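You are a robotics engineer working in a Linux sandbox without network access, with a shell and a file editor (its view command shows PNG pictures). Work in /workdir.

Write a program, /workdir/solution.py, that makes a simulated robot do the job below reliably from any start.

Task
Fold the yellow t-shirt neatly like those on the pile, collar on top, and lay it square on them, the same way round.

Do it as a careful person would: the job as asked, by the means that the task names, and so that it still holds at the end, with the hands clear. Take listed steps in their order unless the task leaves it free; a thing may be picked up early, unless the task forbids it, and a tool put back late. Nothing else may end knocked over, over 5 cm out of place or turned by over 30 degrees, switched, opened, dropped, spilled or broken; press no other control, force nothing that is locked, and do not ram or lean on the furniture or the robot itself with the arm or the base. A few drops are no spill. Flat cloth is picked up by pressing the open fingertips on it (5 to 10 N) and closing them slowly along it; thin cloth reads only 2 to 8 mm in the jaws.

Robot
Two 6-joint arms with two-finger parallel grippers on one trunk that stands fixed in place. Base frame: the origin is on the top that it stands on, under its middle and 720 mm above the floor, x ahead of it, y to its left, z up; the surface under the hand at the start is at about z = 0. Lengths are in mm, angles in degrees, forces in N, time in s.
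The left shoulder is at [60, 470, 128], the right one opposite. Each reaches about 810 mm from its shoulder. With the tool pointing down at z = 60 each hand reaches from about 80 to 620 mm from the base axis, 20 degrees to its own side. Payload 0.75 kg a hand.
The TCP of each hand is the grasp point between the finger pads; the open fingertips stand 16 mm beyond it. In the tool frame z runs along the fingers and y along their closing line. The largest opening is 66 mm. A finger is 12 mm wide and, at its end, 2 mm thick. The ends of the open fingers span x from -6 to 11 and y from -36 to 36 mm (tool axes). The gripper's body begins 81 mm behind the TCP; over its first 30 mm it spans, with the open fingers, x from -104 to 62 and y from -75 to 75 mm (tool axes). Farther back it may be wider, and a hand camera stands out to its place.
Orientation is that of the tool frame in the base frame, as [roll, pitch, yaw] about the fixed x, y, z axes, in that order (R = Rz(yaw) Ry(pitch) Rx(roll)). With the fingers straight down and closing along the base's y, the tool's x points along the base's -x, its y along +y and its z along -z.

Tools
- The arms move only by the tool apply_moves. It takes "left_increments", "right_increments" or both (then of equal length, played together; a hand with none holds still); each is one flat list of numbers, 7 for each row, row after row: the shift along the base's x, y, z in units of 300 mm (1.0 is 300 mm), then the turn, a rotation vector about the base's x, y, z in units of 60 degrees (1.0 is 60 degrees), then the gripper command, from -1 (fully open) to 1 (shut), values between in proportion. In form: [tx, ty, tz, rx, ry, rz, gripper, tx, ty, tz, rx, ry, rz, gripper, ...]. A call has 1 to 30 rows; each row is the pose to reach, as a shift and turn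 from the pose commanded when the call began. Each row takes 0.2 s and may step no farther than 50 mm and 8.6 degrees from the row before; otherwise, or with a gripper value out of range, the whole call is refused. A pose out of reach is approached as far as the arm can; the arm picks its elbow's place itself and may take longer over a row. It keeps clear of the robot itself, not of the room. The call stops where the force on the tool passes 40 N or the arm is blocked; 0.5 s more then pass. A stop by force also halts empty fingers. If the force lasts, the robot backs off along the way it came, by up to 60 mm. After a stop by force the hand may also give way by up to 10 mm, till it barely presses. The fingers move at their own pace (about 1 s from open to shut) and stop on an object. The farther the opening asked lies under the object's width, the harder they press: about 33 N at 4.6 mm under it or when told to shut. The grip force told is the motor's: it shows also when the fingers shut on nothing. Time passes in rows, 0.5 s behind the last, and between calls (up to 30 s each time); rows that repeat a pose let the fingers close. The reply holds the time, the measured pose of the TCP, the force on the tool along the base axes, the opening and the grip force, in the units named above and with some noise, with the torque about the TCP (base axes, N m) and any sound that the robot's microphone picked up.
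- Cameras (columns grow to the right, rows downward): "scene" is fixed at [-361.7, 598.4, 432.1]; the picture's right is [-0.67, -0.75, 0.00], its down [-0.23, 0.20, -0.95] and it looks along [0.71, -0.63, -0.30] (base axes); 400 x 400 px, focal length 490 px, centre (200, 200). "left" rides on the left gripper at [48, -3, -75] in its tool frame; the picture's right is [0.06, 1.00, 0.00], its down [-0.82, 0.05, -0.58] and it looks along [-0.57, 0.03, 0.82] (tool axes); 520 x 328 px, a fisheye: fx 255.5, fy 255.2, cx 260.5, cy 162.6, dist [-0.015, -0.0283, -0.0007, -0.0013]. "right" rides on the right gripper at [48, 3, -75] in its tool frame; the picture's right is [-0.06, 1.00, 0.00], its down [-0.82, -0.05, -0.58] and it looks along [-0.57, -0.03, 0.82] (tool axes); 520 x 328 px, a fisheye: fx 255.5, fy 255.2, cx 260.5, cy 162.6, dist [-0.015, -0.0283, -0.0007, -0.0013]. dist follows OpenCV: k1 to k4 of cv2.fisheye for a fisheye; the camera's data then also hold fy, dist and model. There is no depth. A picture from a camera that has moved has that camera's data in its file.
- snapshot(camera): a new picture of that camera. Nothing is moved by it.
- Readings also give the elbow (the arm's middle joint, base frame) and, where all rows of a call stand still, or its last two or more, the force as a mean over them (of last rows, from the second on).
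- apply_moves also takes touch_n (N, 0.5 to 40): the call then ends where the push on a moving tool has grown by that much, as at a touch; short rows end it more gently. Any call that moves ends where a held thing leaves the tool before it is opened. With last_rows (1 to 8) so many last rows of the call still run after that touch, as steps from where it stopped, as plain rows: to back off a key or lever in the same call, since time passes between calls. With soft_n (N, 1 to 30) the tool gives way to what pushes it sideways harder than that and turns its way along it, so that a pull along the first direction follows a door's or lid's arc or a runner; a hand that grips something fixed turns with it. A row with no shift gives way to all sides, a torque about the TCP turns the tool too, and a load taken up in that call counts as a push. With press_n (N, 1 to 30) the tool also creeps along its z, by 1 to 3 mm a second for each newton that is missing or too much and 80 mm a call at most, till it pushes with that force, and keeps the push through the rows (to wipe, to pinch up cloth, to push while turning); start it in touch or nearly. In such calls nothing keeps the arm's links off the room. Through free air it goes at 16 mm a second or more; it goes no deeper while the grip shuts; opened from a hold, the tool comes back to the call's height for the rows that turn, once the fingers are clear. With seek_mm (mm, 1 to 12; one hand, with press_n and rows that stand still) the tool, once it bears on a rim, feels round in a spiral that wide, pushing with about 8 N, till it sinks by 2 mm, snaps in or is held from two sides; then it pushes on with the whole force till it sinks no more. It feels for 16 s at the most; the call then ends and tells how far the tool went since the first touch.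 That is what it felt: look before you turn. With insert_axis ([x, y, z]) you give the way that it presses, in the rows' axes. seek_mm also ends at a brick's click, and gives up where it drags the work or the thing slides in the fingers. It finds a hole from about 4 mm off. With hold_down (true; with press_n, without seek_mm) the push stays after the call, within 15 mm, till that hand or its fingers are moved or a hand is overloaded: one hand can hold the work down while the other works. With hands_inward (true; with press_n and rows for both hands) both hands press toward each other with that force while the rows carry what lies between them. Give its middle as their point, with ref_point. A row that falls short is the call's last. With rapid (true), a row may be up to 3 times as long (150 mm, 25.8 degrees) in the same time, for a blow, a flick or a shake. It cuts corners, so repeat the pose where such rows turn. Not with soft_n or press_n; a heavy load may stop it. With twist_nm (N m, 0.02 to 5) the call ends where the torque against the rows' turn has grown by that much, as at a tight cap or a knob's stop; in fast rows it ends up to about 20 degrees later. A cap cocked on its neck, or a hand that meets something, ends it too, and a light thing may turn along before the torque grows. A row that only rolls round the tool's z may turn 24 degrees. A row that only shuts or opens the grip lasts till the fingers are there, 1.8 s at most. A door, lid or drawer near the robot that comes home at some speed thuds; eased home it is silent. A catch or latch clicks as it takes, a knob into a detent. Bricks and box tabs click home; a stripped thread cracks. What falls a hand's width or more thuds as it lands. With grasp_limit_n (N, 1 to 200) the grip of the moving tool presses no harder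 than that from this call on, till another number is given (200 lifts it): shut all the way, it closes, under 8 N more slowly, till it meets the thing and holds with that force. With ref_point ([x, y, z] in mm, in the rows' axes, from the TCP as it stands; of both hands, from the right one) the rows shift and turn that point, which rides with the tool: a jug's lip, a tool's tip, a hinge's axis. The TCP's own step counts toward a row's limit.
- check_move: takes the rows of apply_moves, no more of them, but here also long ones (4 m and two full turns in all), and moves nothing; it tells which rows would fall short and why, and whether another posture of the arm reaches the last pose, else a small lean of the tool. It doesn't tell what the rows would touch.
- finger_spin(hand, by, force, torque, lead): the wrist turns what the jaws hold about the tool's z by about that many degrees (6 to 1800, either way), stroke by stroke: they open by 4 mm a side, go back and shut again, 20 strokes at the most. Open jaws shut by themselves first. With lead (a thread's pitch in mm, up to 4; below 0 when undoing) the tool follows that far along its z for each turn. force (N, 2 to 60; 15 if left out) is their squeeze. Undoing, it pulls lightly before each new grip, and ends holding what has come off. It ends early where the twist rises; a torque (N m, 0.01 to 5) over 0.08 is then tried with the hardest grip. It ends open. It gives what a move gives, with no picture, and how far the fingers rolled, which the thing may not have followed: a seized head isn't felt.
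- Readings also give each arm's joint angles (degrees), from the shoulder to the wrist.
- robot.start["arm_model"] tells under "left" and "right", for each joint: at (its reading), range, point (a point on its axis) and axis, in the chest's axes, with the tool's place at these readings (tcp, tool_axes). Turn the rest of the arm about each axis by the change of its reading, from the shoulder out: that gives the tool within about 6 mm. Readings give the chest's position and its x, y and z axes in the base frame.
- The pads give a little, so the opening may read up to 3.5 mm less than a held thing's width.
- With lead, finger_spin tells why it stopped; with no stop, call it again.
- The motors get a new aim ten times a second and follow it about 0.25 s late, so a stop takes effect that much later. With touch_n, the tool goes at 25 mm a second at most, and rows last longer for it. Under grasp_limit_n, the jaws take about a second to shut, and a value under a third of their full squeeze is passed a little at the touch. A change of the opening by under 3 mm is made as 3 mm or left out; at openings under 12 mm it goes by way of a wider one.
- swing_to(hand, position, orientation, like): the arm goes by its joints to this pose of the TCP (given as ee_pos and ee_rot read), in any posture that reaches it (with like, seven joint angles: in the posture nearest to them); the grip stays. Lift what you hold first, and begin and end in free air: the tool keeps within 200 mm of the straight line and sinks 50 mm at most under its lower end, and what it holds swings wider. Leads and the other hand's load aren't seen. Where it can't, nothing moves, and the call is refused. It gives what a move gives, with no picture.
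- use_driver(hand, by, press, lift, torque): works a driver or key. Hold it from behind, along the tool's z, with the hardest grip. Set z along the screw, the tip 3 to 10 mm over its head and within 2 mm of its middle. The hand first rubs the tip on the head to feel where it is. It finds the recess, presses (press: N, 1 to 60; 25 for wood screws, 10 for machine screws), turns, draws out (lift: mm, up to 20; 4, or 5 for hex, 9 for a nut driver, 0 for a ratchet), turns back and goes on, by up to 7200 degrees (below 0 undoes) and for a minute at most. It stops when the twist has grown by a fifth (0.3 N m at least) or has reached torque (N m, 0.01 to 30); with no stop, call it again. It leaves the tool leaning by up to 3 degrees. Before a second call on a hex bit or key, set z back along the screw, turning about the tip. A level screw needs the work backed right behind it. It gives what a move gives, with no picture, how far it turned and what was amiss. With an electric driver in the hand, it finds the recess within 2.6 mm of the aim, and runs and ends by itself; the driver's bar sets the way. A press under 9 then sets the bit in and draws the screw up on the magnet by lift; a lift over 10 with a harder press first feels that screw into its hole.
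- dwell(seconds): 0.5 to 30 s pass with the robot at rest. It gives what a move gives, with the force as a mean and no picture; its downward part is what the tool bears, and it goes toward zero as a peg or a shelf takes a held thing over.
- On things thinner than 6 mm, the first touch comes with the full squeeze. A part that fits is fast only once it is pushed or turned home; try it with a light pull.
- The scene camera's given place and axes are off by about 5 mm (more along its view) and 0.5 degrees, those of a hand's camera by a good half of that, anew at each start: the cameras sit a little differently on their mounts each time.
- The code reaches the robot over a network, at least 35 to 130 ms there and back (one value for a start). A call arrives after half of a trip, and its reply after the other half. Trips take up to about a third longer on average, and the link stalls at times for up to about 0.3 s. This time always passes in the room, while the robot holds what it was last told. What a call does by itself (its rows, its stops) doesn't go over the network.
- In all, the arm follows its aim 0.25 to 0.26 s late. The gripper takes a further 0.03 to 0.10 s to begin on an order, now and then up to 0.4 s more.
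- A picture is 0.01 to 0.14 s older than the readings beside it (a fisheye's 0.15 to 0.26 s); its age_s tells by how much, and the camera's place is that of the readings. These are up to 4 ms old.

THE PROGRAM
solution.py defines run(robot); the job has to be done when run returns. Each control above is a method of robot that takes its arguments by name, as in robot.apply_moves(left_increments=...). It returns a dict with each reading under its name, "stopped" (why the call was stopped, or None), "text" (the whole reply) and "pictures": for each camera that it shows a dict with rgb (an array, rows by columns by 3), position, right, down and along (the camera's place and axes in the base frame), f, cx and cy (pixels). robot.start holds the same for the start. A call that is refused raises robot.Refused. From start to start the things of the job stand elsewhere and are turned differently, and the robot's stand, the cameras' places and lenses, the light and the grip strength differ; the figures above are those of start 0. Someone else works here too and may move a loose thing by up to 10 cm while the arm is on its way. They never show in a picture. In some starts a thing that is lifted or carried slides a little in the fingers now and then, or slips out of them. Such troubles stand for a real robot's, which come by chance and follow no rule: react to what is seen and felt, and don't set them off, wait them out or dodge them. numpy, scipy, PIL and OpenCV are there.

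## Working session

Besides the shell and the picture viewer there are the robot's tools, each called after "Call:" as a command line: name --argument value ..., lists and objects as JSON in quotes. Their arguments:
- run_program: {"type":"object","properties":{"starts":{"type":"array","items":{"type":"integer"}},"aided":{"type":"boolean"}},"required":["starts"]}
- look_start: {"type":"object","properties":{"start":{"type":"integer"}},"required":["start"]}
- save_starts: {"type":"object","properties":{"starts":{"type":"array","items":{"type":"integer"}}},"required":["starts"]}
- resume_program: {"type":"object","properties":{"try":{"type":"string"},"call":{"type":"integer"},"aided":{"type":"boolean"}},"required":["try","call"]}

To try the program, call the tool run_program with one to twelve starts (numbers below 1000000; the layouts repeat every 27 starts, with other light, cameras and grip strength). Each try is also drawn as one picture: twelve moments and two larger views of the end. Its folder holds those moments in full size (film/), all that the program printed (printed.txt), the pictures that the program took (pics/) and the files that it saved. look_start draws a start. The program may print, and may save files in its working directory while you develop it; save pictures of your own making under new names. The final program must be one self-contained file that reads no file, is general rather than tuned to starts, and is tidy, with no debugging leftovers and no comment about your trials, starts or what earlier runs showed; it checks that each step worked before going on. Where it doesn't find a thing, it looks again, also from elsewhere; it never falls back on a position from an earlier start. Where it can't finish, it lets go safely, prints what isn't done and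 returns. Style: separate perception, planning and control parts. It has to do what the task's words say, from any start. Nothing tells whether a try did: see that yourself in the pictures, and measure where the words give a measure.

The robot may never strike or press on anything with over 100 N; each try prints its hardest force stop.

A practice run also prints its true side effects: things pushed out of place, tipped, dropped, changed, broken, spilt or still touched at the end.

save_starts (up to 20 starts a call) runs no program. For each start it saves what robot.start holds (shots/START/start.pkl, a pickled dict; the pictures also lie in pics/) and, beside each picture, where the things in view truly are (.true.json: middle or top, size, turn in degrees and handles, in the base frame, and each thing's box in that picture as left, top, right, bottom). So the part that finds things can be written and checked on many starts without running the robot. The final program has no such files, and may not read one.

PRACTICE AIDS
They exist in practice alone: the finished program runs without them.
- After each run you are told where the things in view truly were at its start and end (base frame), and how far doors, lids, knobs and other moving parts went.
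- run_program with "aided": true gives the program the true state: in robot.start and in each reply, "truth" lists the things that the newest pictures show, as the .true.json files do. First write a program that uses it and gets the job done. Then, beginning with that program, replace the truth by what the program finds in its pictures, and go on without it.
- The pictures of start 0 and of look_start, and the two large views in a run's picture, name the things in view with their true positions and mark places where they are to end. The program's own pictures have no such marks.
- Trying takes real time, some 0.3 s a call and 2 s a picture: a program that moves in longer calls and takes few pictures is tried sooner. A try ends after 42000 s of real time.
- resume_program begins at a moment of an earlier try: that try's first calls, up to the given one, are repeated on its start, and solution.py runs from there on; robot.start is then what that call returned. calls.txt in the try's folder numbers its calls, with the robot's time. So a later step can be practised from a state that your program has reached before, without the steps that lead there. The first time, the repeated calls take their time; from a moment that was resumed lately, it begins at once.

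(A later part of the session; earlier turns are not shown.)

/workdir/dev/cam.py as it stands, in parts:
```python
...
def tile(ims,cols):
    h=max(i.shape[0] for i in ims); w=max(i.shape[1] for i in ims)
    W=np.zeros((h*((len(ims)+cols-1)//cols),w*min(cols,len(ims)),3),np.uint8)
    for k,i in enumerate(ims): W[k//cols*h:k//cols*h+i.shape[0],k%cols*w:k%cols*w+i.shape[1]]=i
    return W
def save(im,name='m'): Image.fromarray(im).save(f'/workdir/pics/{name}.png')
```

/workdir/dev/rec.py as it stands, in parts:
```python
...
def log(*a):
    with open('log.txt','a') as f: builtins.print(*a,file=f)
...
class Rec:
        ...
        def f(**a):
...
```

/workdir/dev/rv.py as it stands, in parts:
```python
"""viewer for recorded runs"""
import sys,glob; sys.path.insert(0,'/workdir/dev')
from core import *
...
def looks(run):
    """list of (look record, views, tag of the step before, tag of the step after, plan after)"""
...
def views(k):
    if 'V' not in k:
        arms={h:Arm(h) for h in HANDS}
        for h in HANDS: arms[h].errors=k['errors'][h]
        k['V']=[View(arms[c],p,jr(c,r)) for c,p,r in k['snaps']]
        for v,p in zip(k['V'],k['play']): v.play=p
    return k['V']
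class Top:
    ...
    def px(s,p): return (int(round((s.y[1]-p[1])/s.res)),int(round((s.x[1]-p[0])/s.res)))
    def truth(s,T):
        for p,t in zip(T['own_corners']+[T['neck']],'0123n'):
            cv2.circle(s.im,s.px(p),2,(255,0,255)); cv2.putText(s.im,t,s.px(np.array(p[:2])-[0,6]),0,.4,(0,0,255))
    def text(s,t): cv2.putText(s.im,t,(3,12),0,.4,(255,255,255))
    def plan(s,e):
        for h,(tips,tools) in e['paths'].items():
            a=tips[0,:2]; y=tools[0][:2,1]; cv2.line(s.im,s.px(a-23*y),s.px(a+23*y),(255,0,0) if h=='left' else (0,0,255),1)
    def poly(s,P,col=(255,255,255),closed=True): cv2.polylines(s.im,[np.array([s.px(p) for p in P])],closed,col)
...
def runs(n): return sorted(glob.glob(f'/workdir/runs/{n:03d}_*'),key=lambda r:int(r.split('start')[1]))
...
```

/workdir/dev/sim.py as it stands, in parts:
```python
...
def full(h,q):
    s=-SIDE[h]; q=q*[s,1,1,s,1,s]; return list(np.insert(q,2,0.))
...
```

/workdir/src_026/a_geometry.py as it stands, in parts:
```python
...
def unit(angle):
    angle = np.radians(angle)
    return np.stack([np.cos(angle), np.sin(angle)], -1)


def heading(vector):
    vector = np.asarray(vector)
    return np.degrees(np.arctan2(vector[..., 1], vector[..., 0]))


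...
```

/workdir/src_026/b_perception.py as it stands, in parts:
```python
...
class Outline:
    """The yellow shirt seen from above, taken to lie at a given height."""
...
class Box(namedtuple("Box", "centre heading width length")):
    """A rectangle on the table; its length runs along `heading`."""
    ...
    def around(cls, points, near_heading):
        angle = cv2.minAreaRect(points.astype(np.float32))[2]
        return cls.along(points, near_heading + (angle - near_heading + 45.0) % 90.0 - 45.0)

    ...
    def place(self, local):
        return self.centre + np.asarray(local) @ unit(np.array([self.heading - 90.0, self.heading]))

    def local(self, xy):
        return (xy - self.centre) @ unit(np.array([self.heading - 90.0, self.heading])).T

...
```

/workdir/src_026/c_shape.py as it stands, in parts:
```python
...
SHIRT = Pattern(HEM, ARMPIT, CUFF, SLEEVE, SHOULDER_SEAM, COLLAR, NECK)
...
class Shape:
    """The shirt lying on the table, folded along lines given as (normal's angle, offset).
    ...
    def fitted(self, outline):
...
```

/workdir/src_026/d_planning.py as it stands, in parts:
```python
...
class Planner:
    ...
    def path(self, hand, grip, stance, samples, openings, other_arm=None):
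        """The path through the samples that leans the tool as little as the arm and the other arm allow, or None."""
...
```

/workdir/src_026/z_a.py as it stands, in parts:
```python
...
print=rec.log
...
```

View /workdir/pics/b.png

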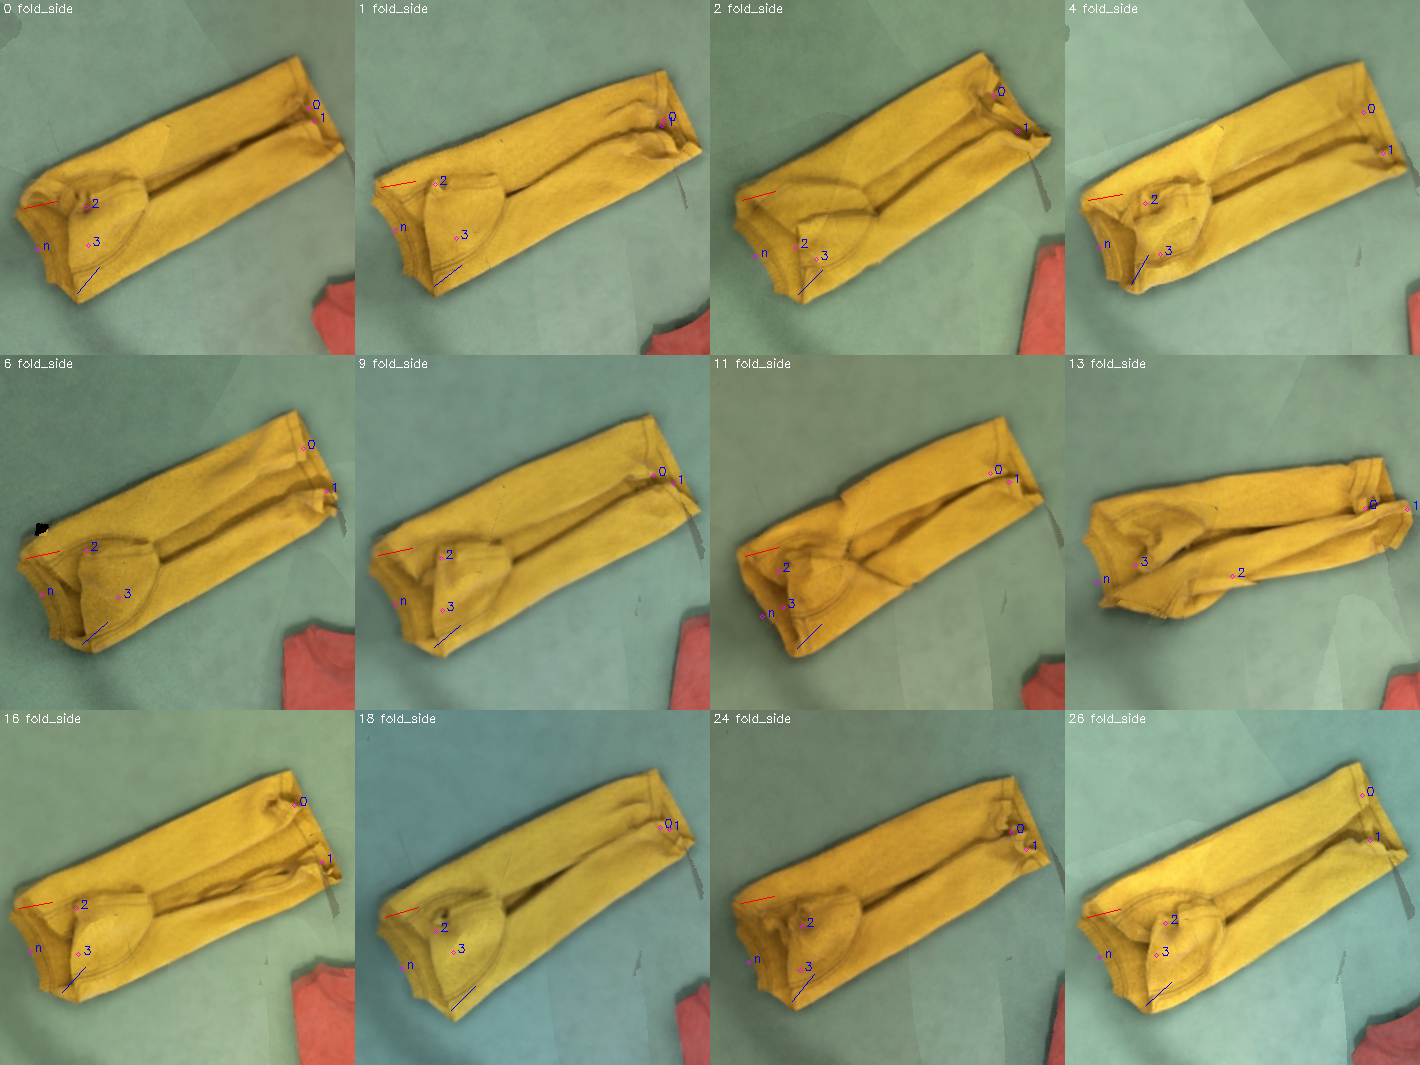

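```bash
cd /workdir; python3 /tmp/f1.py fold_half,fold_side 026 2>&1 | head -40; grep -A8 "STEP lay_on_pile" runs/026_start{6,9,24,18}/log.txt | cut -c1-220 | head -50
```

```text
26/ 0 fold_side | l tilt  0 z out/in  4.5  4.5 -> 4.1 moved  34  -9 w3.5 | r tilt 35 z out/in  7.7  8.0 -> 8.2 moved  41  -3 w2.4
26/ 0 fold_side | l tilt  0 z out/in  0.7  0.9 -> 1.2 moved  41  -3 w2.9 | r tilt  0 z out/in  2.3  2.4 -> 2.3 moved  41  -2 w3.3
26/ 0 fold_half | l tilt  3 z out/in  0.9  3.7 -> 2.3 moved  41  -6 w3.1 | r tilt 42 z out/in -0.0  3.2 -> 3.5 moved  40  -6 w3.3
26/ 1 fold_side | l tilt  1 z out/in -0.2  0.2 -> 0.3 moved  33 -10 w2.7 | r tilt 35 z out/in  4.7  5.2 -> 6.2 moved  34  -9 w3.3
26/ 1 fold_side | l tilt  0 z out/in  0.6  0.7 -> 0.7 moved  33 -10 w2.9 | r tilt  0 z out/in  0.7  0.5 -> 0.1 moved  38  -4 w3.0
26/ 1 fold_half | l tilt  3 z out/in -0.3  2.6 -> 1.8 moved  41  -6 w3.4 | r tilt 41 z out/in  3.9  7.2 -> 6.5 moved  38  -9 w2.7
26/ 2 fold_side | l tilt  0 z out/in -1.0 -0.9 ->-1.3 moved  33 -10 w2.8 | r tilt 42 z out/in  6.7  7.2 -> 6.9 moved  32 -11 w3.1
26/ 2 fold_side | l tilt  0 z out/in  1.3  1.4 -> 1.7 moved  32 -11 w3.1 | r tilt  0 z out/in  2.5  2.7 -> 2.8 moved  39  -3 w3.4
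26/ 2 fold_half | l tilt  3 z out/in -0.6  2.3 -> 1.5 moved  42  -5 w2.8 | r tilt 42 z out/in  4.5  7.7 -> 7.9 moved  38  -9 w3.7
26/ 4 fold_side | l tilt  0 z out/in  2.3  2.3 -> 2.4 moved  32 -10 w3.6 | r tilt 35 z out/in  7.4  8.0 -> 7.6 moved  37  -6 w2.8
26/ 4 fold_side | l tilt  0 z out/in  0.6  0.7 -> 0.8 moved  35  -9 w2.8 | r tilt  0 z out/in  1.7  1.6 -> 1.8 moved  38  -4 w3.0
26/ 4 fold_half | l tilt  3 z out/in -0.2  2.6 -> 1.8 moved  39  -5 w6.0 | r tilt 42 z out/in  6.9  9.9 -> 9.7 moved  34 -10 w3.6
26/ 6 fold_side | l tilt  0 z out/in  3.0  3.2 -> 3.5 moved  34 -10 w2.3 | r tilt 28 z out/in  4.3  4.8 -> 4.8 moved  34  -9 w3.0
26/ 6 fold_side | l tilt  0 z out/in  1.3  1.5 -> 2.0 moved  35  -8 w2.9 | r tilt  0 z out/in  1.7  1.7 -> 1.4 moved  38  -4 w3.0
26/ 6 fold_half | l tilt  4 z out/in  0.9  4.0 -> 3.5 moved  43  -4 w2.9 | r tilt 42 z out/in  5.7  9.4 ->10.3 moved  35 -10 w4.2
26/ 9 fold_side | l tilt  0 z out/in  1.7  1.6 -> 1.2 moved  33 -10 w3.5 | r tilt 35 z out/in  4.9  5.0 -> 5.7 moved  35  -9 w1.9
26/ 9 fold_side | l tilt  0 z out/in  0.9  1.1 -> 0.7 moved  40  -3 w2.6 | r tilt  0 z out/in  1.8  2.0 -> 1.8 moved  37  -4 w3.8
26/ 9 fold_half | l tilt  3 z out/in -0.3  2.7 -> 2.1 moved  41  -5 w3.8 | r tilt 42 z out/in  3.4  7.1 -> 6.7 moved  36 -11 w3.2
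26/11 fold_side | l tilt  0 z out/in  3.6  3.7 -> 3.4 moved  32 -10 w3.8 | r tilt 28 z out/in  8.9  8.9 -> 9.0 moved  38  -6 w2.3
26/11 fold_side | l tilt  0 z out/in  2.7  2.8 -> 3.1 moved  33  -9 w3.5 | r tilt  0 z out/in  2.9  3.1 -> 3.8 moved  38  -3 w4.0
26/11 fold_half | l tilt  3 z out/in  0.9  3.8 -> 3.6 moved  40  -5 w4.3 | r tilt 42 z out/in  8.7 11.7 ->12.0 moved  42  -4 w3.8
26/13 fold_side | l tilt  7 z out/in  0.0  0.5 -> 0.2 moved  36  -6 w3.5 | r tilt 21 z out/in  6.1  6.2 -> 6.5 moved  34  -9 w3.2
26/13 fold_side | l tilt  0 z out/in  3.7  3.7 -> 3.1 moved  32 -11 w3.2 | r tilt  0 z out/in  1.5  1.7 -> 1.2 moved  38  -4 w3.5
26/13 fold_side | r tilt  0 z out/in  2.9  2.8 -> 2.6 moved  39  -4 w2.8
26/16 fold_side | l tilt  0 z out/in -1.2 -1.0 ->-0.9 moved  34  -9 w3.5 | r tilt 35 z out/in  4.1  4.5 -> 3.6 moved  39  -4 w2.9
26/16 fold_side | l tilt  0 z out/in -0.5 -0.3 ->-0.0 moved  36  -8 w3.1 | r tilt  0 z out/in  3.3  3.5 -> 2.6 moved  39  -3 w3.5
26/16 fold_half | l tilt  3 z out/in -3.6 -0.6 ->-1.4 moved  42  -3 w4.8 | r tilt 43 z out/in  9.1 12.0 ->11.0 moved  42  -4 w4.0
26/18 fold_side | l tilt  0 z out/in  4.1  4.1 -> 3.8 moved  35  -9 w2.9 | r tilt 35 z out/in  3.1  3.6 -> 4.0 moved  34  -9 w3.1
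26/18 fold_side | l tilt  0 z out/in  2.0  2.1 -> 1.7 moved  34  -8 w3.4 | r tilt  0 z out/in  1.0  1.0 -> 0.2 moved  36  -8 w2.2
26/18 fold_half | l tilt  4 z out/in -0.2  3.0 -> 3.0 moved  46   2 w5.5 | r tilt 41 z out/in  2.5  5.6 -> 4.6 moved  38  -9 w2.9
26/24 fold_side | l tilt  0 z out/in  4.2  4.1 -> 4.1 moved  33 -10 w3.4 | r tilt 35 z out/in  9.1  9.3 -> 9.3 moved  34  -9 w3.0
26/24 fold_side | l tilt  0 z out/in  0.3  0.4 ->-0.2 moved  34  -8 w3.0 | r tilt  1 z out/in  2.6  3.0 -> 3.5 moved  43   3 w5.3
26/24 fold_half | l tilt  4 z out/in  0.8  4.0 -> 3.1 moved  39  -6 w4.2 | r tilt 42 z out/in  7.8 10.9 ->11.0 moved  37  -9 w4.2
26/26 fold_side | l tilt  0 z out/in  0.1  0.4 -> 0.7 moved  33  -9 w3.5 | r tilt 28 z out/in  0.9  1.2 -> 0.9 moved  36  -9 w1.7
26/26 fold_side | l tilt  0 z out/in -0.0  0.1 -> 0.9 moved  37  -5 w3.5 | r tilt  0 z out/in -0.9 -0.8 ->-1.7 moved  38  -5 w2.9
26/26 fold_half | l tilt  3 z out/in -1.3  1.6 -> 0.2 moved  42  -5 w2.6 | r tilt 42 z out/in  4.5  7.7 -> 6.4 moved  38  -7 w4.1
runs/026_start6/log.txt:STEP lay_on_pile call 249 real 3790
runs/026_start6/log.txt- packet [387.3  34.6 -61.9 181.7 199.7]
runs/026_start6/log.txt-  shift [ 0.5 -1.6]
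runs/026_start6/log.txt-  shift [ 2.8 -3. ]
runs/026_start6/log.txt-  [253] t=314.7 real 52 l [486.7  29.9  25.2] F[-2.   0.6  9.5] w50.3 r [353.6 -30.9  19.7] F[0.3 0.  7.1] w50.4 
runs/026_start6/log.txt-  [254] t=316.4 real 100 l [472.8  25.   26.2] F[-0.9 -1.3 12.2] w4.9 r [361.8 -20.7  20.8] F[-3.  -3.9  8.3] w7.3 
runs/026_start6/log.txt-  [258] t=317.2 real 46 l [472.6  24.9  26.2] F[-2.8  0.6 11. ] w4.9 r [361.9 -20.6  20.8] F[-1.9 -3.9  8. ] w7.3 
runs/026_start6/log.txt-  [262] t=320.9 real 559 l [  47.2 -101.9  216.1] F[ 0.   7.2 -4.3] w4.5 r [  53.5 -215.7  216.3] F[ 0.3  2.3 -2.4] w6.8 
runs/026_start6/log.txt-  [266] t=323.2 real 318 l [ 170.7 -105.5   72.6] F[-0.6 -2.3  1.1] w4.5 r [ 171.4 -219.3   75. ] F[-0.6  2.7  4.1] w6.8 
--
runs/026_start9/log.txt:STEP lay_on_pile call 240 real 3967
runs/026_start9/log.txt- packet [395.5  55.5 -73.4 185.4 207.2]
runs/026_start9/log.txt-  shift [ 2.4 -6.5]
runs/026_start9/log.txt-  shift [-2.   4.4]
runs/026_start9/log.txt-  [245] t=310.9 real 46 l [494.1  25.5  33.7] F[-0.6  1.9  9.9] w50.6 r [335.9 -16.6  20.4] F[ 0.5  0.8 10.6] w49.9 
runs/026_start9/log.txt-  [246] t=312.0 real 109 l [480.4  26.2  35. ] F[ 6.8 -5.5 10.3] w3.8 r [346.7  -4.1  21.7] F[-3.6 -6.4 11.3] w4.2 
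runs/026_start9/log.txt-  [250] t=312.9 real 129 l [480.3  26.3  35. ] F[ 6.6 -5.5  9.5] w3.8 r [346.8  -4.1  21.7] F[-2.  -6.4 12.2] w4.2 
runs/026_start9/log.txt-  [254] t=316.6 real 476 l [  75.4 -138.2  226.3] F[-0.8  9.5 -4.2] w3.5 r [  59.1 -260.8  228.2] F[0.4 3.3 1.1] w3.8 
runs/026_start9/log.txt-  [258] t=319.2 real 279 l [ 206.5 -165.8   74.1] F[-2.2  9.9  0.6] w3.5 r [ 186.9 -288.2   71. ] F[-0.6  1.1  2.5] w3.8 
--
runs/026_start24/log.txt:STEP lay_on_pile call 251 real 3801
runs/026_start24/log.txt- packet [376.5  87.7 -63.3 181.3 204.4]
runs/026_start24/log.txt-  shift [ 2.3 -3.5]
runs/026_start24/log.txt-  shift [-1.1  2.4]
runs/026_start24/log.txt-  [255] t=311.9 real 51 l [457.7  84.   21. ] F[ 2.6 -1.4 14.1] w52.1 r [322.6  20.1  26.8] F[-0.1  1.5  9.4] w51.7 
runs/026_start24/log.txt-  [256] t=313.6 real 100 l [442.6  72.6  22.9] F[-2.8  2.4 12.1] w4.2 r [330.4  29.4  28. ] F[-3.2 -8.2  8.9] w7.2 
runs/026_start24/log.txt-  [260] t=314.5 real 44 l [442.6  72.5  22.9] F[-1.   1.6 10.9] w4.2 r [330.5  29.4  28. ] F[-3.2 -8.5  8.2] w7.2 
runs/026_start24/log.txt-  [264] t=318.3 real 559 l [  66.5 -133.   215.2] F[ 0.  11.4 -4.2] w3.8 r [  42.4 -264.6  217.4] F[ 2.4  0.  -2.8] w4.6 
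runs/026_start24/log.txt-  [268] t=320.8 real 310 l [ 185.8 -158.6   71.5] F[-1.5  4.3  1.3] w3.8 r [ 155.6 -290.4   71.7] F[-2.5 -3.1 -1. ] w4.6 
--
runs/026_start18/log.txt:STEP lay_on_pile call 228 real 3468
runs/026_start18/log.txt- packet [378.9  61.9 -59.4 190.7 207.9]
runs/026_start18/log.txt-  shift [ 4.2 -4.1]
runs/026_start18/log.txt-  shift [-0.6 -3.5]
runs/026_start18/log.txt-  [233] t=286.2 real 56 l [472.9  62.1  22.1] F[-3.8  2.5 10.2] w52.1 r [329.2 -17.4  17.1] F[-0.2 -0.4  6.4] w52.1 
runs/026_start18/log.txt-  [234] t=287.9 real 135 l [462.1  57.1  22.8] F[ 3.8 -3.6 12.5] w6.2 r [340.6 -12.7  17.8] F[0.7 0.2 8.4] w6.2 
runs/026_start18/log.txt-  [238] t=288.9 real 43 l [462.1  57.2  22.8] F[ 2.8 -5.2 13.9] w6.2 r [340.6 -12.6  17.8] F[ 0.2 -0.3  7.3] w6.2 
runs/026_start18/log.txt-  [242] t=292.9 real 188 l [  38.1 -149.   209.6] F[ 0.4  9.9 -3.3] w5.5 r [  67.3 -295.1  225. ] F[0.3 3.  1.6] w4.1 
runs/026_start18/log.txt-  [246] t=295.4 real 138 l [ 163.2 -137.9   75.6] F[-1.8 -2.1  1.5] w5.5 r [ 182.6 -286.3   71.6] F[-1.1  1.2  1.7] w4.1 
--
runs/026_start18/log.txt:STEP lay_on_pile call 276 real 4624
runs/026_start18/log.txt- packet [ 137.6 -198.2   17.1  228.9  212.9]
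runs/026_start18/log.txt-  shift [-10.   6.]
runs/026_start18/log.txt-  shift [-14.9   0.1]
runs/026_start18/log.txt-  [281] t=338.2 real 146 l [134.9 -86.7  18. ] F[ 1.  -0.5  5.9] w51.6 r [ 189.9 -293.1   57.6] F[ 0.  -0.3  7.1] w51.4 
runs/026_start18/log.txt-  [282] t=339.9 real 193 l [130.5 -97.6  18. ] F[-0.8  9.5  7.5] w2.2 r [ 184.1 -278.7   58.8] F[-1.1 -0.5 11. ] w5.3 
runs/026_start18/log.txt-  [286] t=340.9 real 94 l [130.5 -97.7  18. ] F[-1.1  8.2  7.8] w2.2 r [ 184.1 -278.6   58.9] F[-0.8  1.9 10.1] w4.6 
runs/026_start18/log.txt-  [290] t=343.9 real 184 l [  12.7 -125.7  217.7] F[ 0.6 -0.6 -2.2] w2.2 r [  57.6 -311.8  227. ] F[ 1.  -1.9 -3. ] w4.3 
runs/026_start18/log.txt-  [294] t=346.5 real 73 l [ 143.1 -109.5   68.7] F[ 0.2 -0.8  2.3] w2.2 r [ 181.9 -302.5   73.8] F[0.2 1.1 2.8] w4.3 
```

```bash
cd /workdir; cat > /tmp/e1.py <<'EOF'
import sys; sys.path.insert(0,'/workdir/dev')
from rv import *
import re
Y=[-195,-150,-100,-50,0,50,100,140,165]
def edges(P,f):
    q=f.local(P); out=[]
    for y in Y:
        m=np.abs(q[:,1]-y)<4
        out.append((q[m,0].max(),-q[m,0].min()) if m.any() else (np.nan,np.nan))
    return np.array(out).T,q
A=[]
for n in map(int,sys.argv[1:]):
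  for r in runs(n):
    K=looks(r); I=[i for i,k in enumerate(K) if k['before']=='fold_side']
    if len(I)<2: continue
    k0=K[I[0]-1]; k1=K[I[0]]; k2=K[I[1]]
    T=k0['truth']
    if not T: continue
    oc=np.array(T['own_corners'])[:,:2]; nk=np.array(T['neck'])[:2]; hm=oc[:2].mean(0)
    hd=heading(nk-hm); f=Box(hm+198*unit(hd),hd,0,0)
    F=re.findall(r' fold \[ *(\S+) +(\S+) *\]',open(r+'/log.txt').read())[:2]
    if len(F)<2: continue
    F=np.array(F,float); cmd=np.array([[(o-y*np.sin(np.radians(a)))/abs(np.cos(np.radians(a))) for y in Y] for a,o in F])
    e1,_=edges(k1['points'],f); e2,q=edges(k2['points'],f)
    nk2=f.local(np.array(k2['truth']['neck'])[:2])
    print(f"{n}/{r.split('start')[1]:>2} far1",(e1[0]-cmd[0]).round().astype(int),'far2',(e2[0]-cmd[0]).round().astype(int),'near',(e2[1]-cmd[1]).round().astype(int),'off',F[:,1],'neck',(nk2-f.local(nk)).round())
    A.append([e1[0]-cmd[0],e2[0]-cmd[0],e2[1]-cmd[1]])
print(np.nanmedian(A,0)); print(1.5*np.nanmedian(np.abs(A-np.nanmedian(A,0)),0))
EOF
python3 /tmp/e1.py 25 26 2>&1 | cut -c1-200
```

```text
25/ 0 far1 [  3   6   4   2   2  -3  -4  -6 -15] far2 [  5   7   6   4   4  -2  -4  -7 -16] near [-32 -30 -26 -20 -11  -9  -6  -3  -8] off [87.8 95.2] neck [-4.  1.]
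25/ 1 far1 [ -6 -11 -13 -16 -18 -19 -18 -21 -29] far2 [-12 -15 -16 -17 -18 -19 -18 -22 -29] near [ 0  1  2  0 -1  1  2  1 -2] off [87.8 99.6] neck [-3. -4.]
25/ 2 far1 [ 4  1  0 -2 -2 -2 -2 -5 -7] far2 [  5   0  -5  -8 -15 -18 -22 -30 -34] near [-14 -12  -8  -3  -1   4   8   4  -5] off [87.9 97. ] neck [-18.  -6.]
25/ 3 far1 [ 0  1  2  4  4  1  1  0 -7] far2 [-5 -2  0  3  3  1  2  0 -7] near [-18 -18 -16 -18 -18 -17 -12 -19 -24] off [87.5 98.8] neck [ 5. -0.]
25/ 4 far1 [1 3 5 6 5 2 1 0 1] far2 [ -4  -2  -2  -4  -7 -13 -20 -22 -24] near [-17 -14 -13 -13 -10  -8  -2   1   4] off [87.8 93.6] neck [-24.  10.]
25/ 6 far1 [-17 -20 -17 -17 -16 -16 -13 -12 -12] far2 [-20 -21 -19 -17 -16 -16 -14 -14 -15] near [10  9  5  4  5  4  5  5  4] off [88.  93.3] neck [-0. -4.]
25/10 far1 [ 4 -1  1  6  4  5  8  5 -2] far2 [-1 -3  1  3  0  3  4 -1 -8] near [-25 -23 -21 -20 -17 -14 -15 -11 -17] off [ 88.7 100.7] neck [ 1. -7.]
25/15 far1 [ -9  -4  -1   0  -2  -3  -5  -7 -12] far2 [-12  -7  -7  -8 -13 -17 -23 -29 -34] near [-11 -12 -14  -7  -2   3   5   7   9] off [89.  97.1] neck [-20.   3.]
25/23 far1 [-4 -8 -5  0 -2 -1  0  1 -5] far2 [ -8  -9  -6  -3  -3  -4  -3  -4 -11] near [-24 -22 -25 -24 -22 -21 -17 -16 -18] off [ 88.2 100.2] neck [ 2. -8.]
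25/24 far1 [ 5  8  7  7  9  6  9 10 10] far2 [1 5 4 4 4 3 3 4 4] near [-30 -28 -27 -26 -26 -26 -24 -27 -21] off [88.2 99.9] neck [  4. -11.]
25/25 far1 [4 4 3 3 4 2 4 3 0] far2 [  0   0  -2  -1  -2  -5  -5  -6 -12] near [-18 -18 -14 -14 -14 -10  -9  -9  -5] off [88.2 93.7] neck [ -3. -11.]
25/26 far1 [-5 -1  1  0 -2 -3 -3 -4 -4] far2 [-11  -5  -4  -2  -4  -6  -6  -7  -9] near [-7 -4 -1  0  1  1  2  4  3] off [87.5 91.4] neck [-4. -8.]
26/ 0 far1 [-3 -4 -2 -1  0 -2 -1 -1 -7] far2 [-2 -3 -2  0  0 -3 -2  1 -6] near [-10  -9  -8  -7  -6  -7  -7  -6  -5] off [85.1 86.9] neck [ 1. -3.]
26/ 1 far1 [ -4  -1  -3  -6 -11 -10  -8 -12 -19] far2 [ -7  -6  -7 -10 -14 -14 -13 -19 -28] near [-11  -9 -10 -10  -8  -4  -2  -1 -38] off [83.7 95.3] neck [ 0. -8.]
26/ 2 far1 [-21 -18 -16 -15 -14 -10  -5   0 -28] far2 [-25 -22 -19 -19 -18 -13  -8  -6 -32] near [ 11   8   5   0  -4  -8 -12 -18 -28] off [ 88.6 100.6] neck [  4. -12.]
26/ 4 far1 [  7   8   7   1  -1  -2  -4  -7 -12] far2 [  2   5   3   0  -1  -4  -6 -10 -15] near [-12 -12 -13 -17 -16 -17 -15 -21 -25] off [87.9 95. ] neck [-1.  0.]
26/ 6 far1 [ -2  -7  -9  -9 -10 -11 -11 -10 -15] far2 [ -5  -9 -10 -10 -10 -11 -15 -15 -15] near [-23 -17 -14 -13 -11 -11  -8  -7  -7] off [ 88.6 100.6] neck [ 1. -8.]
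26/ 9 far1 [-9 -9 -3  2  1  2  3  6 -1] far2 [-10  -8  -5   0   2   1   1   1  -5] near [ -7  -8 -12 -16 -20 -18 -18 -20 -19] off [88.2 98.7] neck [ 5. -5.]
26/11 far1 [  2   6   6   5  -2   4   8   7 -28] far2 [  2   5   3   0  -9  -9 -10 -16 -35] near [-21 -21 -23 -20 -17 -14 -12 -13 -76] off [83.8 95.8] neck [-20.  -6.]
26/13 far1 [-3  5 -2  4 10 12 15 16 17] far2 [ 0  1 -4  2  3  2  2  3  1] near [-26 -30 -36 -37 -41 -37 -20 -26 -43] off [85.5 97.5] neck [-11.   0.]
26/16 far1 [-20 -16 -14 -12 -11  -9  -5  -2  -6] far2 [-20 -16 -14 -13 -13 -12  -9  -7 -12] near [  8   9   4  -3  -4  -7  -9 -13 -17] off [87.6 98.2] neck [  5. -10.]
26/18 far1 [ 1  6  5  5  6  3  3  1 -3] far2 [  1   3   1  -2  -4  -9 -12 -18 -23] near [-32 -28 -26 -20 -13  -7   0   8  11] off [85.2 94.7] neck [-21.  -8.]
26/24 far1 [12 16 13 10  9  8  8  9  7] far2 [ 9 15 15 11  8  5  1  1 -2] near [-36 -36 -29 -29 -25 -23 -19 -18 -15] off [85.  92.5] neck [-2. -4.]
26/26 far1 [-7 -8 -5 -4 -3 -2  0 -2 -7] far2 [-12 -10  -9  -6  -6  -4  -2  -4  -9] near [-18 -16 -12 -10  -6  -4  -3  -5 -12] off [87.1 98.5] neck [  8. -10.]
[[ -2.3  -0.8  -0.5   0.6  -1.4  -1.7  -0.3  -0.5  -6.6]
 [ -4.3  -3.3  -3.7  -1.9  -3.8  -5.5  -6.1  -7.2 -13.4]
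 [-17.1 -15.1 -13.7 -13.8 -10.8  -8.2  -8.1  -7.9 -13.8]]
[[ 7.8 10.2  7.2  6.3  8.7  6.8  6.4  8.3  8.3]
 [ 8.9  8.6  6.6  7.4 10.  10.4 10.5 12.  11.9]
 [11.7 10.2 11.8  9.7 10.2 11.  10.  13.9 14.8]]
```

```bash
cd /workdir; cat > /tmp/e2.py <<'EOF'
import sys; sys.path.insert(0,'/workdir/dev')
from rv import *
ims=[]
for r in runs(26):
    K=looks(r); I=[i for i,k in enumerate(K) if k['before']=='fold_side']
    if len(I)<2: continue
    k=K[I[0]-1]; T=k['truth']
    oc=np.array(T['own_corners'])[:,:2]; nk=np.array(T['neck'])[:2]; hm=oc[:2].mean(0)
    hd=heading(nk-hm); f=Box(hm+198*unit(hd),hd,0,0)
    V=views(k); o=Outline(V,3.); s=Shape(f.centre,hd).fitted(o)
    print(r[-8:],'fit in truth frame',f.local(s.frame.centre),round(s.frame.heading-hd,1),'own',f.local(oc).round().ravel(),f.local(nk).round())
    c=f.centre; t=Top(V,3.,x=(c[0]-290,c[0]+290),y=(c[1]-290,c[1]+290),res=1.62,power=3); t.im=t.im[:356,:356].copy()
    t.truth(T); t.poly(s.place(SHIRT.points)); t.text(r[-8:])
    for e in k['plans']: t.plan(e)
    ims.append(t.im)
save(tile(ims,4),'a')
EOF
python3 /tmp/e2.py
```

```text
6_start0 fit in truth frame [-4.1  2.1] -0.7 own [ 127. -207. -127. -189. -242.  118.  146.  140.] [  0. 211.]
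6_start1 fit in truth frame [ -7.4 -23.7] 0.9 own [ 126. -186. -126. -210. -239.   79.  239.   86.] [ -0. 169.]
6_start2 fit in truth frame [ -8.4 -14.6] -4.9 own [ 118. -221. -118. -175. -128.  121.  235.   84.] [  0. 185.]
6_start4 fit in truth frame [-4.7 -7. ] 1.3 own [ 137. -192. -137. -204. -231.  115.  135.  142.] [  0. 199.]
6_start6 fit in truth frame [-6.1  6.8] 0.5 own [ 126. -187. -126. -209. -227.  121.  239.  122.] [  0. 206.]
6_start9 fit in truth frame [ 0.5 -4.7] -2.0 own [ 125. -206. -125. -190. -235.  113.  157.  136.] [ -0. 196.]
_start11 fit in truth frame [ -5.5 -28.5] -2.1 own [ 121. -200. -121. -196. -189.  123.  145.  130.] [  0. 175.]
_start13 fit in truth frame [16.1  3.8] -6.3 own [ 146. -194. -146. -202.  -48.   41.  209.  136.] [  0. 208.]
_start16 fit in truth frame [-4.  -1.8] -0.9 own [ 125. -197. -125. -199. -237.  124.  148.  144.] [ -0. 205.]
_start18 fit in truth frame [1.8 2.6] 0.9 own [ 114. -192. -114. -204. -220.  118.  155.  140.] [  0. 203.]
_start24 fit in truth frame [7.4 0.2] 1.2 own [ 135. -191. -135. -205. -220.  113.  123.  154.] [  0. 215.]
_start26 fit in truth frame [ -3.2 -11.7] -0.6 own [ 124. -202. -124. -194. -219.   83.  154.  129.] [  0. 200.]
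```

View /workdir/pics/a.png

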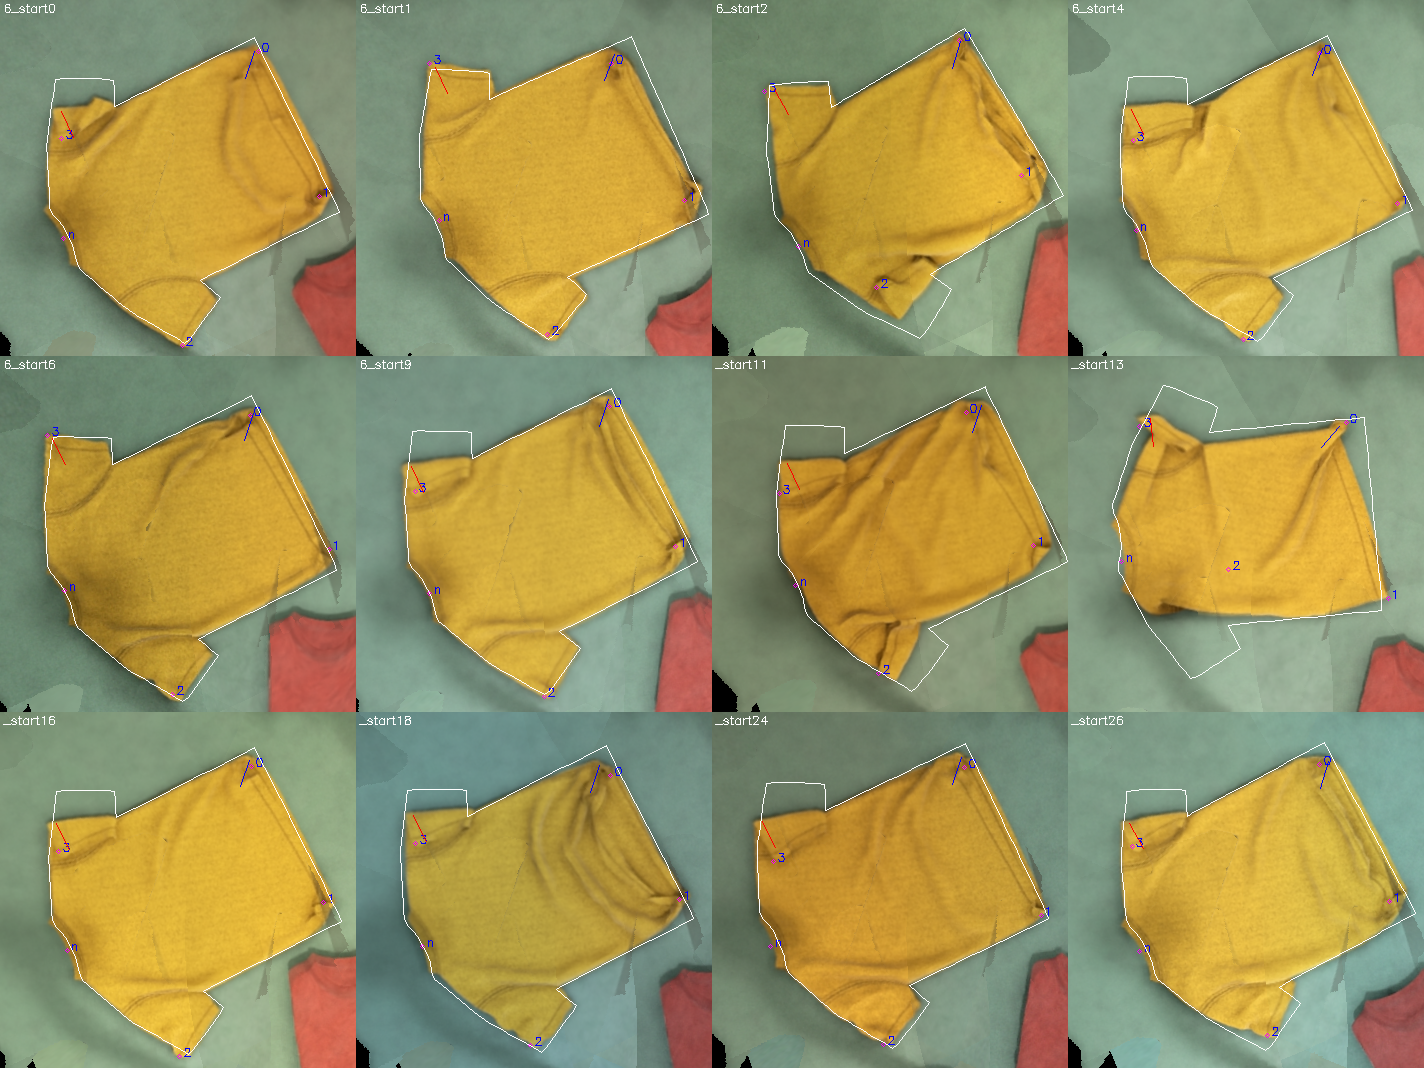

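```bash
cd /workdir; sed -i 's/hd=heading(nk-hm); f=Box(hm+198\*unit(hd),hd,0,0)$/f=Box(*k1["shape"][0])/' /tmp/e1.py; sed -i "s/'neck',(nk2-f.local(nk)).round())/'neck',nk2.round(),f.local(nk).round(),'fit',k2['shape'][1][0][1].round())/" /tmp/e1.py; python3 /tmp/e1.py 25 26 2>&1 | cut -c1-220
```

```text
25/ 0 far1 [ 7 12 11 10 10  6  7  6  0] far2 [ 8 13 13 12 12  8  6  4 -3] near [-37 -35 -32 -29 -21 -20 -16 -15 -20] off [87.8 95.2] neck [  9. 209.] [ 13. 208.] fit 80.0
25/ 1 far1 [  9   3   0  -3  -5  -7  -7 -10 -16] far2 [  2   0  -2  -4  -5  -7  -8 -11 -18] near [-15 -13 -11 -13 -13 -11  -9 -10 -13] off [87.8 99.6] neck [  7. 203.] [ 10. 207.] fit 76.0
25/ 2 far1 [-3 -3 -2  0  1  3  6  5  4] far2 [  0  -3  -6  -6 -10 -13 -14 -16 -22] near [ -9 -10 -10  -7  -6  -5  -2  -1  -9] off [87.9 97. ] neck [ -5. 211.] [ 13. 215.] fit 79.0
25/ 3 far1 [-2  0  0  3  3 -1  0 -1 -8] far2 [-7 -4 -2  1  2  0  1 -1 -5] near [-18 -15 -15 -18 -17 -17 -12 -17 -24] off [87.5 98.8] neck [  5. 213.] [ -1. 213.] fit 76.0
25/ 4 far1 [-2 -1  2  4  3 -1  1  0 -1] far2 [ -6  -6  -4  -7 -10 -17 -21 -23 -25] near [-11 -10 -11 -10  -8  -5   0   2   6] off [87.8 93.6] neck [-24. 214.] [  0. 203.] fit 82.0
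25/ 6 far1 [ 4 -1  0 -2 -3 -4 -3 -4 -5] far2 [ 0 -2 -1 -2 -2 -5 -4 -5 -8] near [-10 -10 -12 -12  -9  -8  -5  -3  -4] off [88.  93.3] neck [  6. 197.] [  6. 201.] fit 83.0
25/10 far1 [ 2  1 -1  3  2  1  3  1 -5] far2 [ 0 -2 -4  1 -1 -1 -1 -2 -8] near [-26 -25 -20 -19 -16 -12 -11  -7  -6] off [ 88.7 100.7] neck [ -5. 212.] [ -6. 219.] fit 76.0
25/15 far1 [ 0  5  7  7  6  3  2 -1 -3] far2 [ -4   1   1   0  -5 -11 -16 -22 -28] near [-22 -21 -24 -16 -12  -5  -2   0   2] off [89.  97.1] neck [-16. 206.] [  5. 204.] fit 81.0
25/23 far1 [ 0 -4 -3  0  1  0  0  2 -4] far2 [-4 -6 -4 -2 -2 -3 -3 -3 -8] near [-29 -25 -28 -27 -24 -22 -19 -17 -19] off [ 88.2 100.2] neck [  2. 208.] [  0. 216.] fit 75.0
25/24 far1 [ 4  6  3  2  2 -1  0  0  0] far2 [ 0  2  1 -1 -1 -4 -5 -6 -5] near [-29 -26 -23 -21 -20 -19 -16 -18 -11] off [88.2 99.9] neck [ -7. 201.] [-11. 211.] fit 77.0
25/25 far1 [ 3  3  1  1  1  0  2  2 -3] far2 [ -2  -2  -3  -2  -4  -7  -7  -9 -14] near [-16 -16 -13 -13 -12  -8  -8  -7  -4] off [88.2 93.7] neck [ -5. 197.] [ -2. 208.] fit 83.0
25/26 far1 [2 6 7 7 5 4 3 1 1] far2 [-4  1  4  5  4  2  0 -1 -4] near [-14 -12  -9  -8  -6  -5  -4  -1  -2] off [87.5 91.4] neck [  1. 206.] [  5. 214.] fit 84.0
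26/ 0 far1 [ 4  2  3  4  4  2  2  2 -5] far2 [ 5  3  3  5  4  1  3  3 -4] near [-16 -15 -14 -12 -10 -11 -10  -7  -7] off [85.1 86.9] neck [  2. 206.] [  2. 209.] fit 83.0
26/ 1 far1 [-3  2  3  1 -2 -3 -1 -1 -3] far2 [-6 -1 -2 -4 -5 -7 -5 -6 -9] near [-20 -17 -17 -20 -17 -15 -14 -13 -13] off [83.7 95.3] neck [ 10. 185.] [ 10. 193.] fit 72.0
26/ 2 far1 [  2   2   0  -4  -8 -10  -8  -9  -9] far2 [ -3  -2  -3  -7 -11 -14 -12 -15 -15] near [-16 -14 -12 -12 -11  -9  -9 -11 -14] off [ 88.6 100.6] neck [ -8. 189.] [-13. 200.] fit 67.0
26/ 4 far1 [ 6 10  9  5  4  4  3  2 -3] far2 [ 1  6  6  5  4  2  1 -2 -7] near [ -9 -13 -16 -20 -22 -22 -22 -28 -34] off [87.9 95. ] neck [  8. 206.] [  9. 205.] fit 81.0
26/ 6 far1 [ 3 -2 -4 -3 -3 -5 -4 -5 -9] far2 [  0  -3  -5  -3  -3  -5  -6 -10 -13] near [-26 -21 -19 -18 -17 -17 -13 -14 -15] off [ 88.6 100.6] neck [  9. 191.] [  8. 199.] fit 73.0
26/ 9 far1 [-4 -3 -3  1  2  0 -1 -1 -4] far2 [ -4  -3  -3   1   1  -3  -3  -3 -10] near [-14 -13 -15 -17 -21 -16 -14 -14 -12] off [88.2 98.7] neck [ -3. 196.] [ -8. 201.] fit 78.0
26/11 far1 [10 14 14 14  7  2  7  7  6] far2 [ 10  12  12   9   2  -9  -8 -12 -17] near [-36 -34 -32 -31 -27 -22 -16 -13 -14] off [83.8 95.8] neck [-22. 197.] [ -2. 204.] fit 66.0
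26/13 far1 [-12   6  -9  -7  -7 -10 -13 -14 -18] far2 [ -2   1  -9  -9 -12 -18 -25 -27 -33] near [-31 -29 -28 -28 -25  -6   8  -5 -14] off [85.5 97.5] neck [-49. 201.] [-38. 202.] fit 49.0
26/16 far1 [-13  -9  -9  -7  -7  -6  -3   0  -4] far2 [-13  -9 -10  -9  -9  -9  -6  -5 -10] near [  1   2  -2  -8  -8 -10 -11 -15 -19] off [87.6 98.2] neck [  6. 197.] [  1. 207.] fit 77.0
26/18 far1 [-2  2  2  2  5  2  3  2 -3] far2 [ -4  -1  -3  -5  -6 -11 -12 -19 -23] near [-27 -24 -22 -17 -11  -6   1   8  10] off [85.2 94.7] neck [-19. 193.] [  1. 201.] fit 76.0
26/24 far1 [0 5 4 1 2 1 3 3 2] far2 [-1  4  4  2  1 -1 -3 -3 -6] near [-24 -26 -19 -20 -17 -17 -15 -13 -12] off [85.  92.5] neck [ -4. 211.] [ -3. 215.] fit 78.0
26/26 far1 [ 0 -5 -1 -1  0 -1  1  1 -3] far2 [-4 -7 -4 -4 -3 -2 -2 -1 -6] near [-24 -22 -17 -15 -11  -7  -6  -6  -9] off [87.1 98.5] neck [  9. 202.] [  1. 212.] fit 76.0
[[  1.2   2.1   0.7   1.1   1.8  -0.    0.7   0.5  -3.3]
 [ -2.   -1.5  -2.4  -2.   -2.6  -4.8  -5.1  -5.7  -9.5]
 [-19.1 -16.4 -16.7 -17.3 -14.6 -11.  -10.2 -10.6 -11.7]]
[[ 4.1  5.3  3.8  3.8  3.9  3.9  3.3  1.9  3.4]
 [ 3.4  4.2  3.2  4.8  5.7  6.5  5.5  6.8  6.4]
 [10.5  8.9  7.7  6.8  7.2  8.3  7.4  7.   7.8]]
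```

```bash
cd /workdir; cat > /tmp/h1.py <<'EOF'
import sys; sys.path.insert(0,'/workdir/dev')
from rv import *
ims=[]
for n in map(int,sys.argv[1:]):
  for r in runs(n):
    K=looks(r); I=[i for i,k in enumerate(K) if k['before']=='fold_half']
    if not I or not K[I[0]]['truth'] or K[I[0]]['points'][:,0].mean()<280: continue
    a,b=K[I[0]-1],K[I[0]]
    d=(np.array(b['truth']['own_corners'])-a['truth']['own_corners'])[:2,:2].mean(0)
    S=Box.around(a['points'],118.); q=S.local(a['points']); hem=a['points'][q[:,1]<0]+d
    B=Box.around(b['points'],-62.); F=Box(B.centre,S.heading-180,0,0); p=F.local(b['points']); h=F.local(hem); top=p[:,1].max()
    def w(P,y): m=np.abs(P[:,1]-y)<5; return np.array([P[m,0].min(),P[m,0].max()]) if m.any() else np.full(2,np.nan)
    print(r[-11:],'drag',(S.local(S.centre+d)).round(),'hem edge below top',round(top-np.median(h[h[:,1]>h[:,1].max()-18,1])),'at depth 65: packet',w(p,top-65).round(),'hem',w(h,top-65).round(),'mid',w(p,0).round(),w(h,0).round(),'neck',F.local(np.array(b['truth']['neck'])[:2]).round(),'L',round(top-p[:,1].min()),'strip',round(S.length))
    c=B.centre; t=Top(views(b),14.,x=(c[0]-160,c[0]+160),y=(c[1]-160,c[1]+160),res=.9,power=3); t.im=t.im[:355,:355].copy()
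    for x in hem: cv2.circle(t.im,t.px(x),1,(255,255,255),-1)
    for e in b['plans']: t.plan(e)
    t.text(r[-11:]); ims.append(t.im)
save(tile(ims[-12:],4),'a')
EOF
python3 /tmp/h1.py 25 26
```

```text
/025_start0 drag [-10. 112.] hem edge below top 20 at depth 65: packet [-94.  98.] hem [-57.  89.] mid [-101.  100.] [-62.  89.] neck [  2. 117.] L 225 strip 437
/025_start1 drag [  7. 132.] hem edge below top 41 at depth 65: packet [-98.  99.] hem [-81.  81.] mid [-101.  102.] [-79.  85.] neck [  1. 121.] L 226 strip 430
/025_start4 drag [ -5. 107.] hem edge below top 23 at depth 65: packet [-75.  88.] hem [-70.  84.] mid [-84.  82.] [-76.  83.] neck [ 26. 100.] L 225 strip 438
/025_start6 drag [-16. 101.] hem edge below top 36 at depth 65: packet [-88.  95.] hem [-62.  96.] mid [-91.  92.] [-62.  98.] neck [ -1. 111.] L 226 strip 431
025_start10 drag [ 11. 176.] hem edge below top 32 at depth 65: packet [-95. 112.] hem [-64.  87.] mid [-104.  101.] [-67.  84.] neck [ 13. 102.] L 223 strip 443
025_start15 drag [ 19. 174.] hem edge below top 47 at depth 65: packet [-82. 102.] hem [-65.  81.] mid [-98. 100.] [-78.  80.] neck [ 18. 111.] L 234 strip 436
025_start23 drag [-11. 107.] hem edge below top 21 at depth 65: packet [-86.  98.] hem [-56.  89.] mid [-89.  94.] [-55.  92.] neck [  4. 102.] L 220 strip 437
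025_start24 drag [  6. 130.] hem edge below top 31 at depth 65: packet [-83.  97.] hem [-71.  75.] mid [-87.  91.] [-78.  77.] neck [17. 98.] L 224 strip 433
025_start26 drag [ -6. 182.] hem edge below top 39 at depth 65: packet [-92. 101.] hem [-70.  77.] mid [-97.  94.] [-79.  80.] neck [  1. 114.] L 224 strip 431
/026_start0 drag [  4. 129.] hem edge below top 16 at depth 65: packet [-84.  95.] hem [-66.  83.] mid [-89.  90.] [-69.  83.] neck [  7. 106.] L 224 strip 440
/026_start2 drag [-11.  96.] hem edge below top 15 at depth 65: packet [-90.  89.] hem [-77.  84.] mid [-93.  97.] [-78.  88.] neck [-3. 66.] L 214 strip 425
/026_start4 drag [  0. 100.] hem edge below top 0 at depth 65: packet [-92.  84.] hem [-96.  69.] mid [-93.  93.] [-98.  70.] neck [-12.  68.] L 206 strip 434
/026_start6 drag [-9. 61.] hem edge below top -11 at depth 65: packet [-93.  85.] hem [-77.  77.] mid [-82.  90.] [-77.  81.] neck [-25.  98.] L 199 strip 433
/026_start9 drag [ -4. 111.] hem edge below top 18 at depth 65: packet [-80. 103.] hem [-63.  95.] mid [-91.  88.] [-66.  94.] neck [ 17. 105.] L 217 strip 434
026_start16 drag [ -5. 116.] hem edge below top 21 at depth 65: packet [-92.  97.] hem [-80.  89.] mid [-97.  95.] [-82.  91.] neck [ -9. 110.] L 216 strip 431
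026_start18 drag [ 13. 103.] hem edge below top 11 at depth 65: packet [-92.  89.] hem [-76.  59.] mid [-95.  96.] [-86.  57.] neck [  1. 105.] L 217 strip 441
026_start24 drag [  5. 107.] hem edge below top -2 at depth 65: packet [-88.  88.] hem [-84.  58.] mid [-86.  85.] [-86.  63.] neck [ 4. 95.] L 204 strip 434
026_start26 drag [-21. 117.] hem edge below top 7 at depth 65: packet [-97.  89.] hem [-62.  87.] mid [-97.  95.] [-64.  90.] neck [-28. 102.] L 211 strip 437
```

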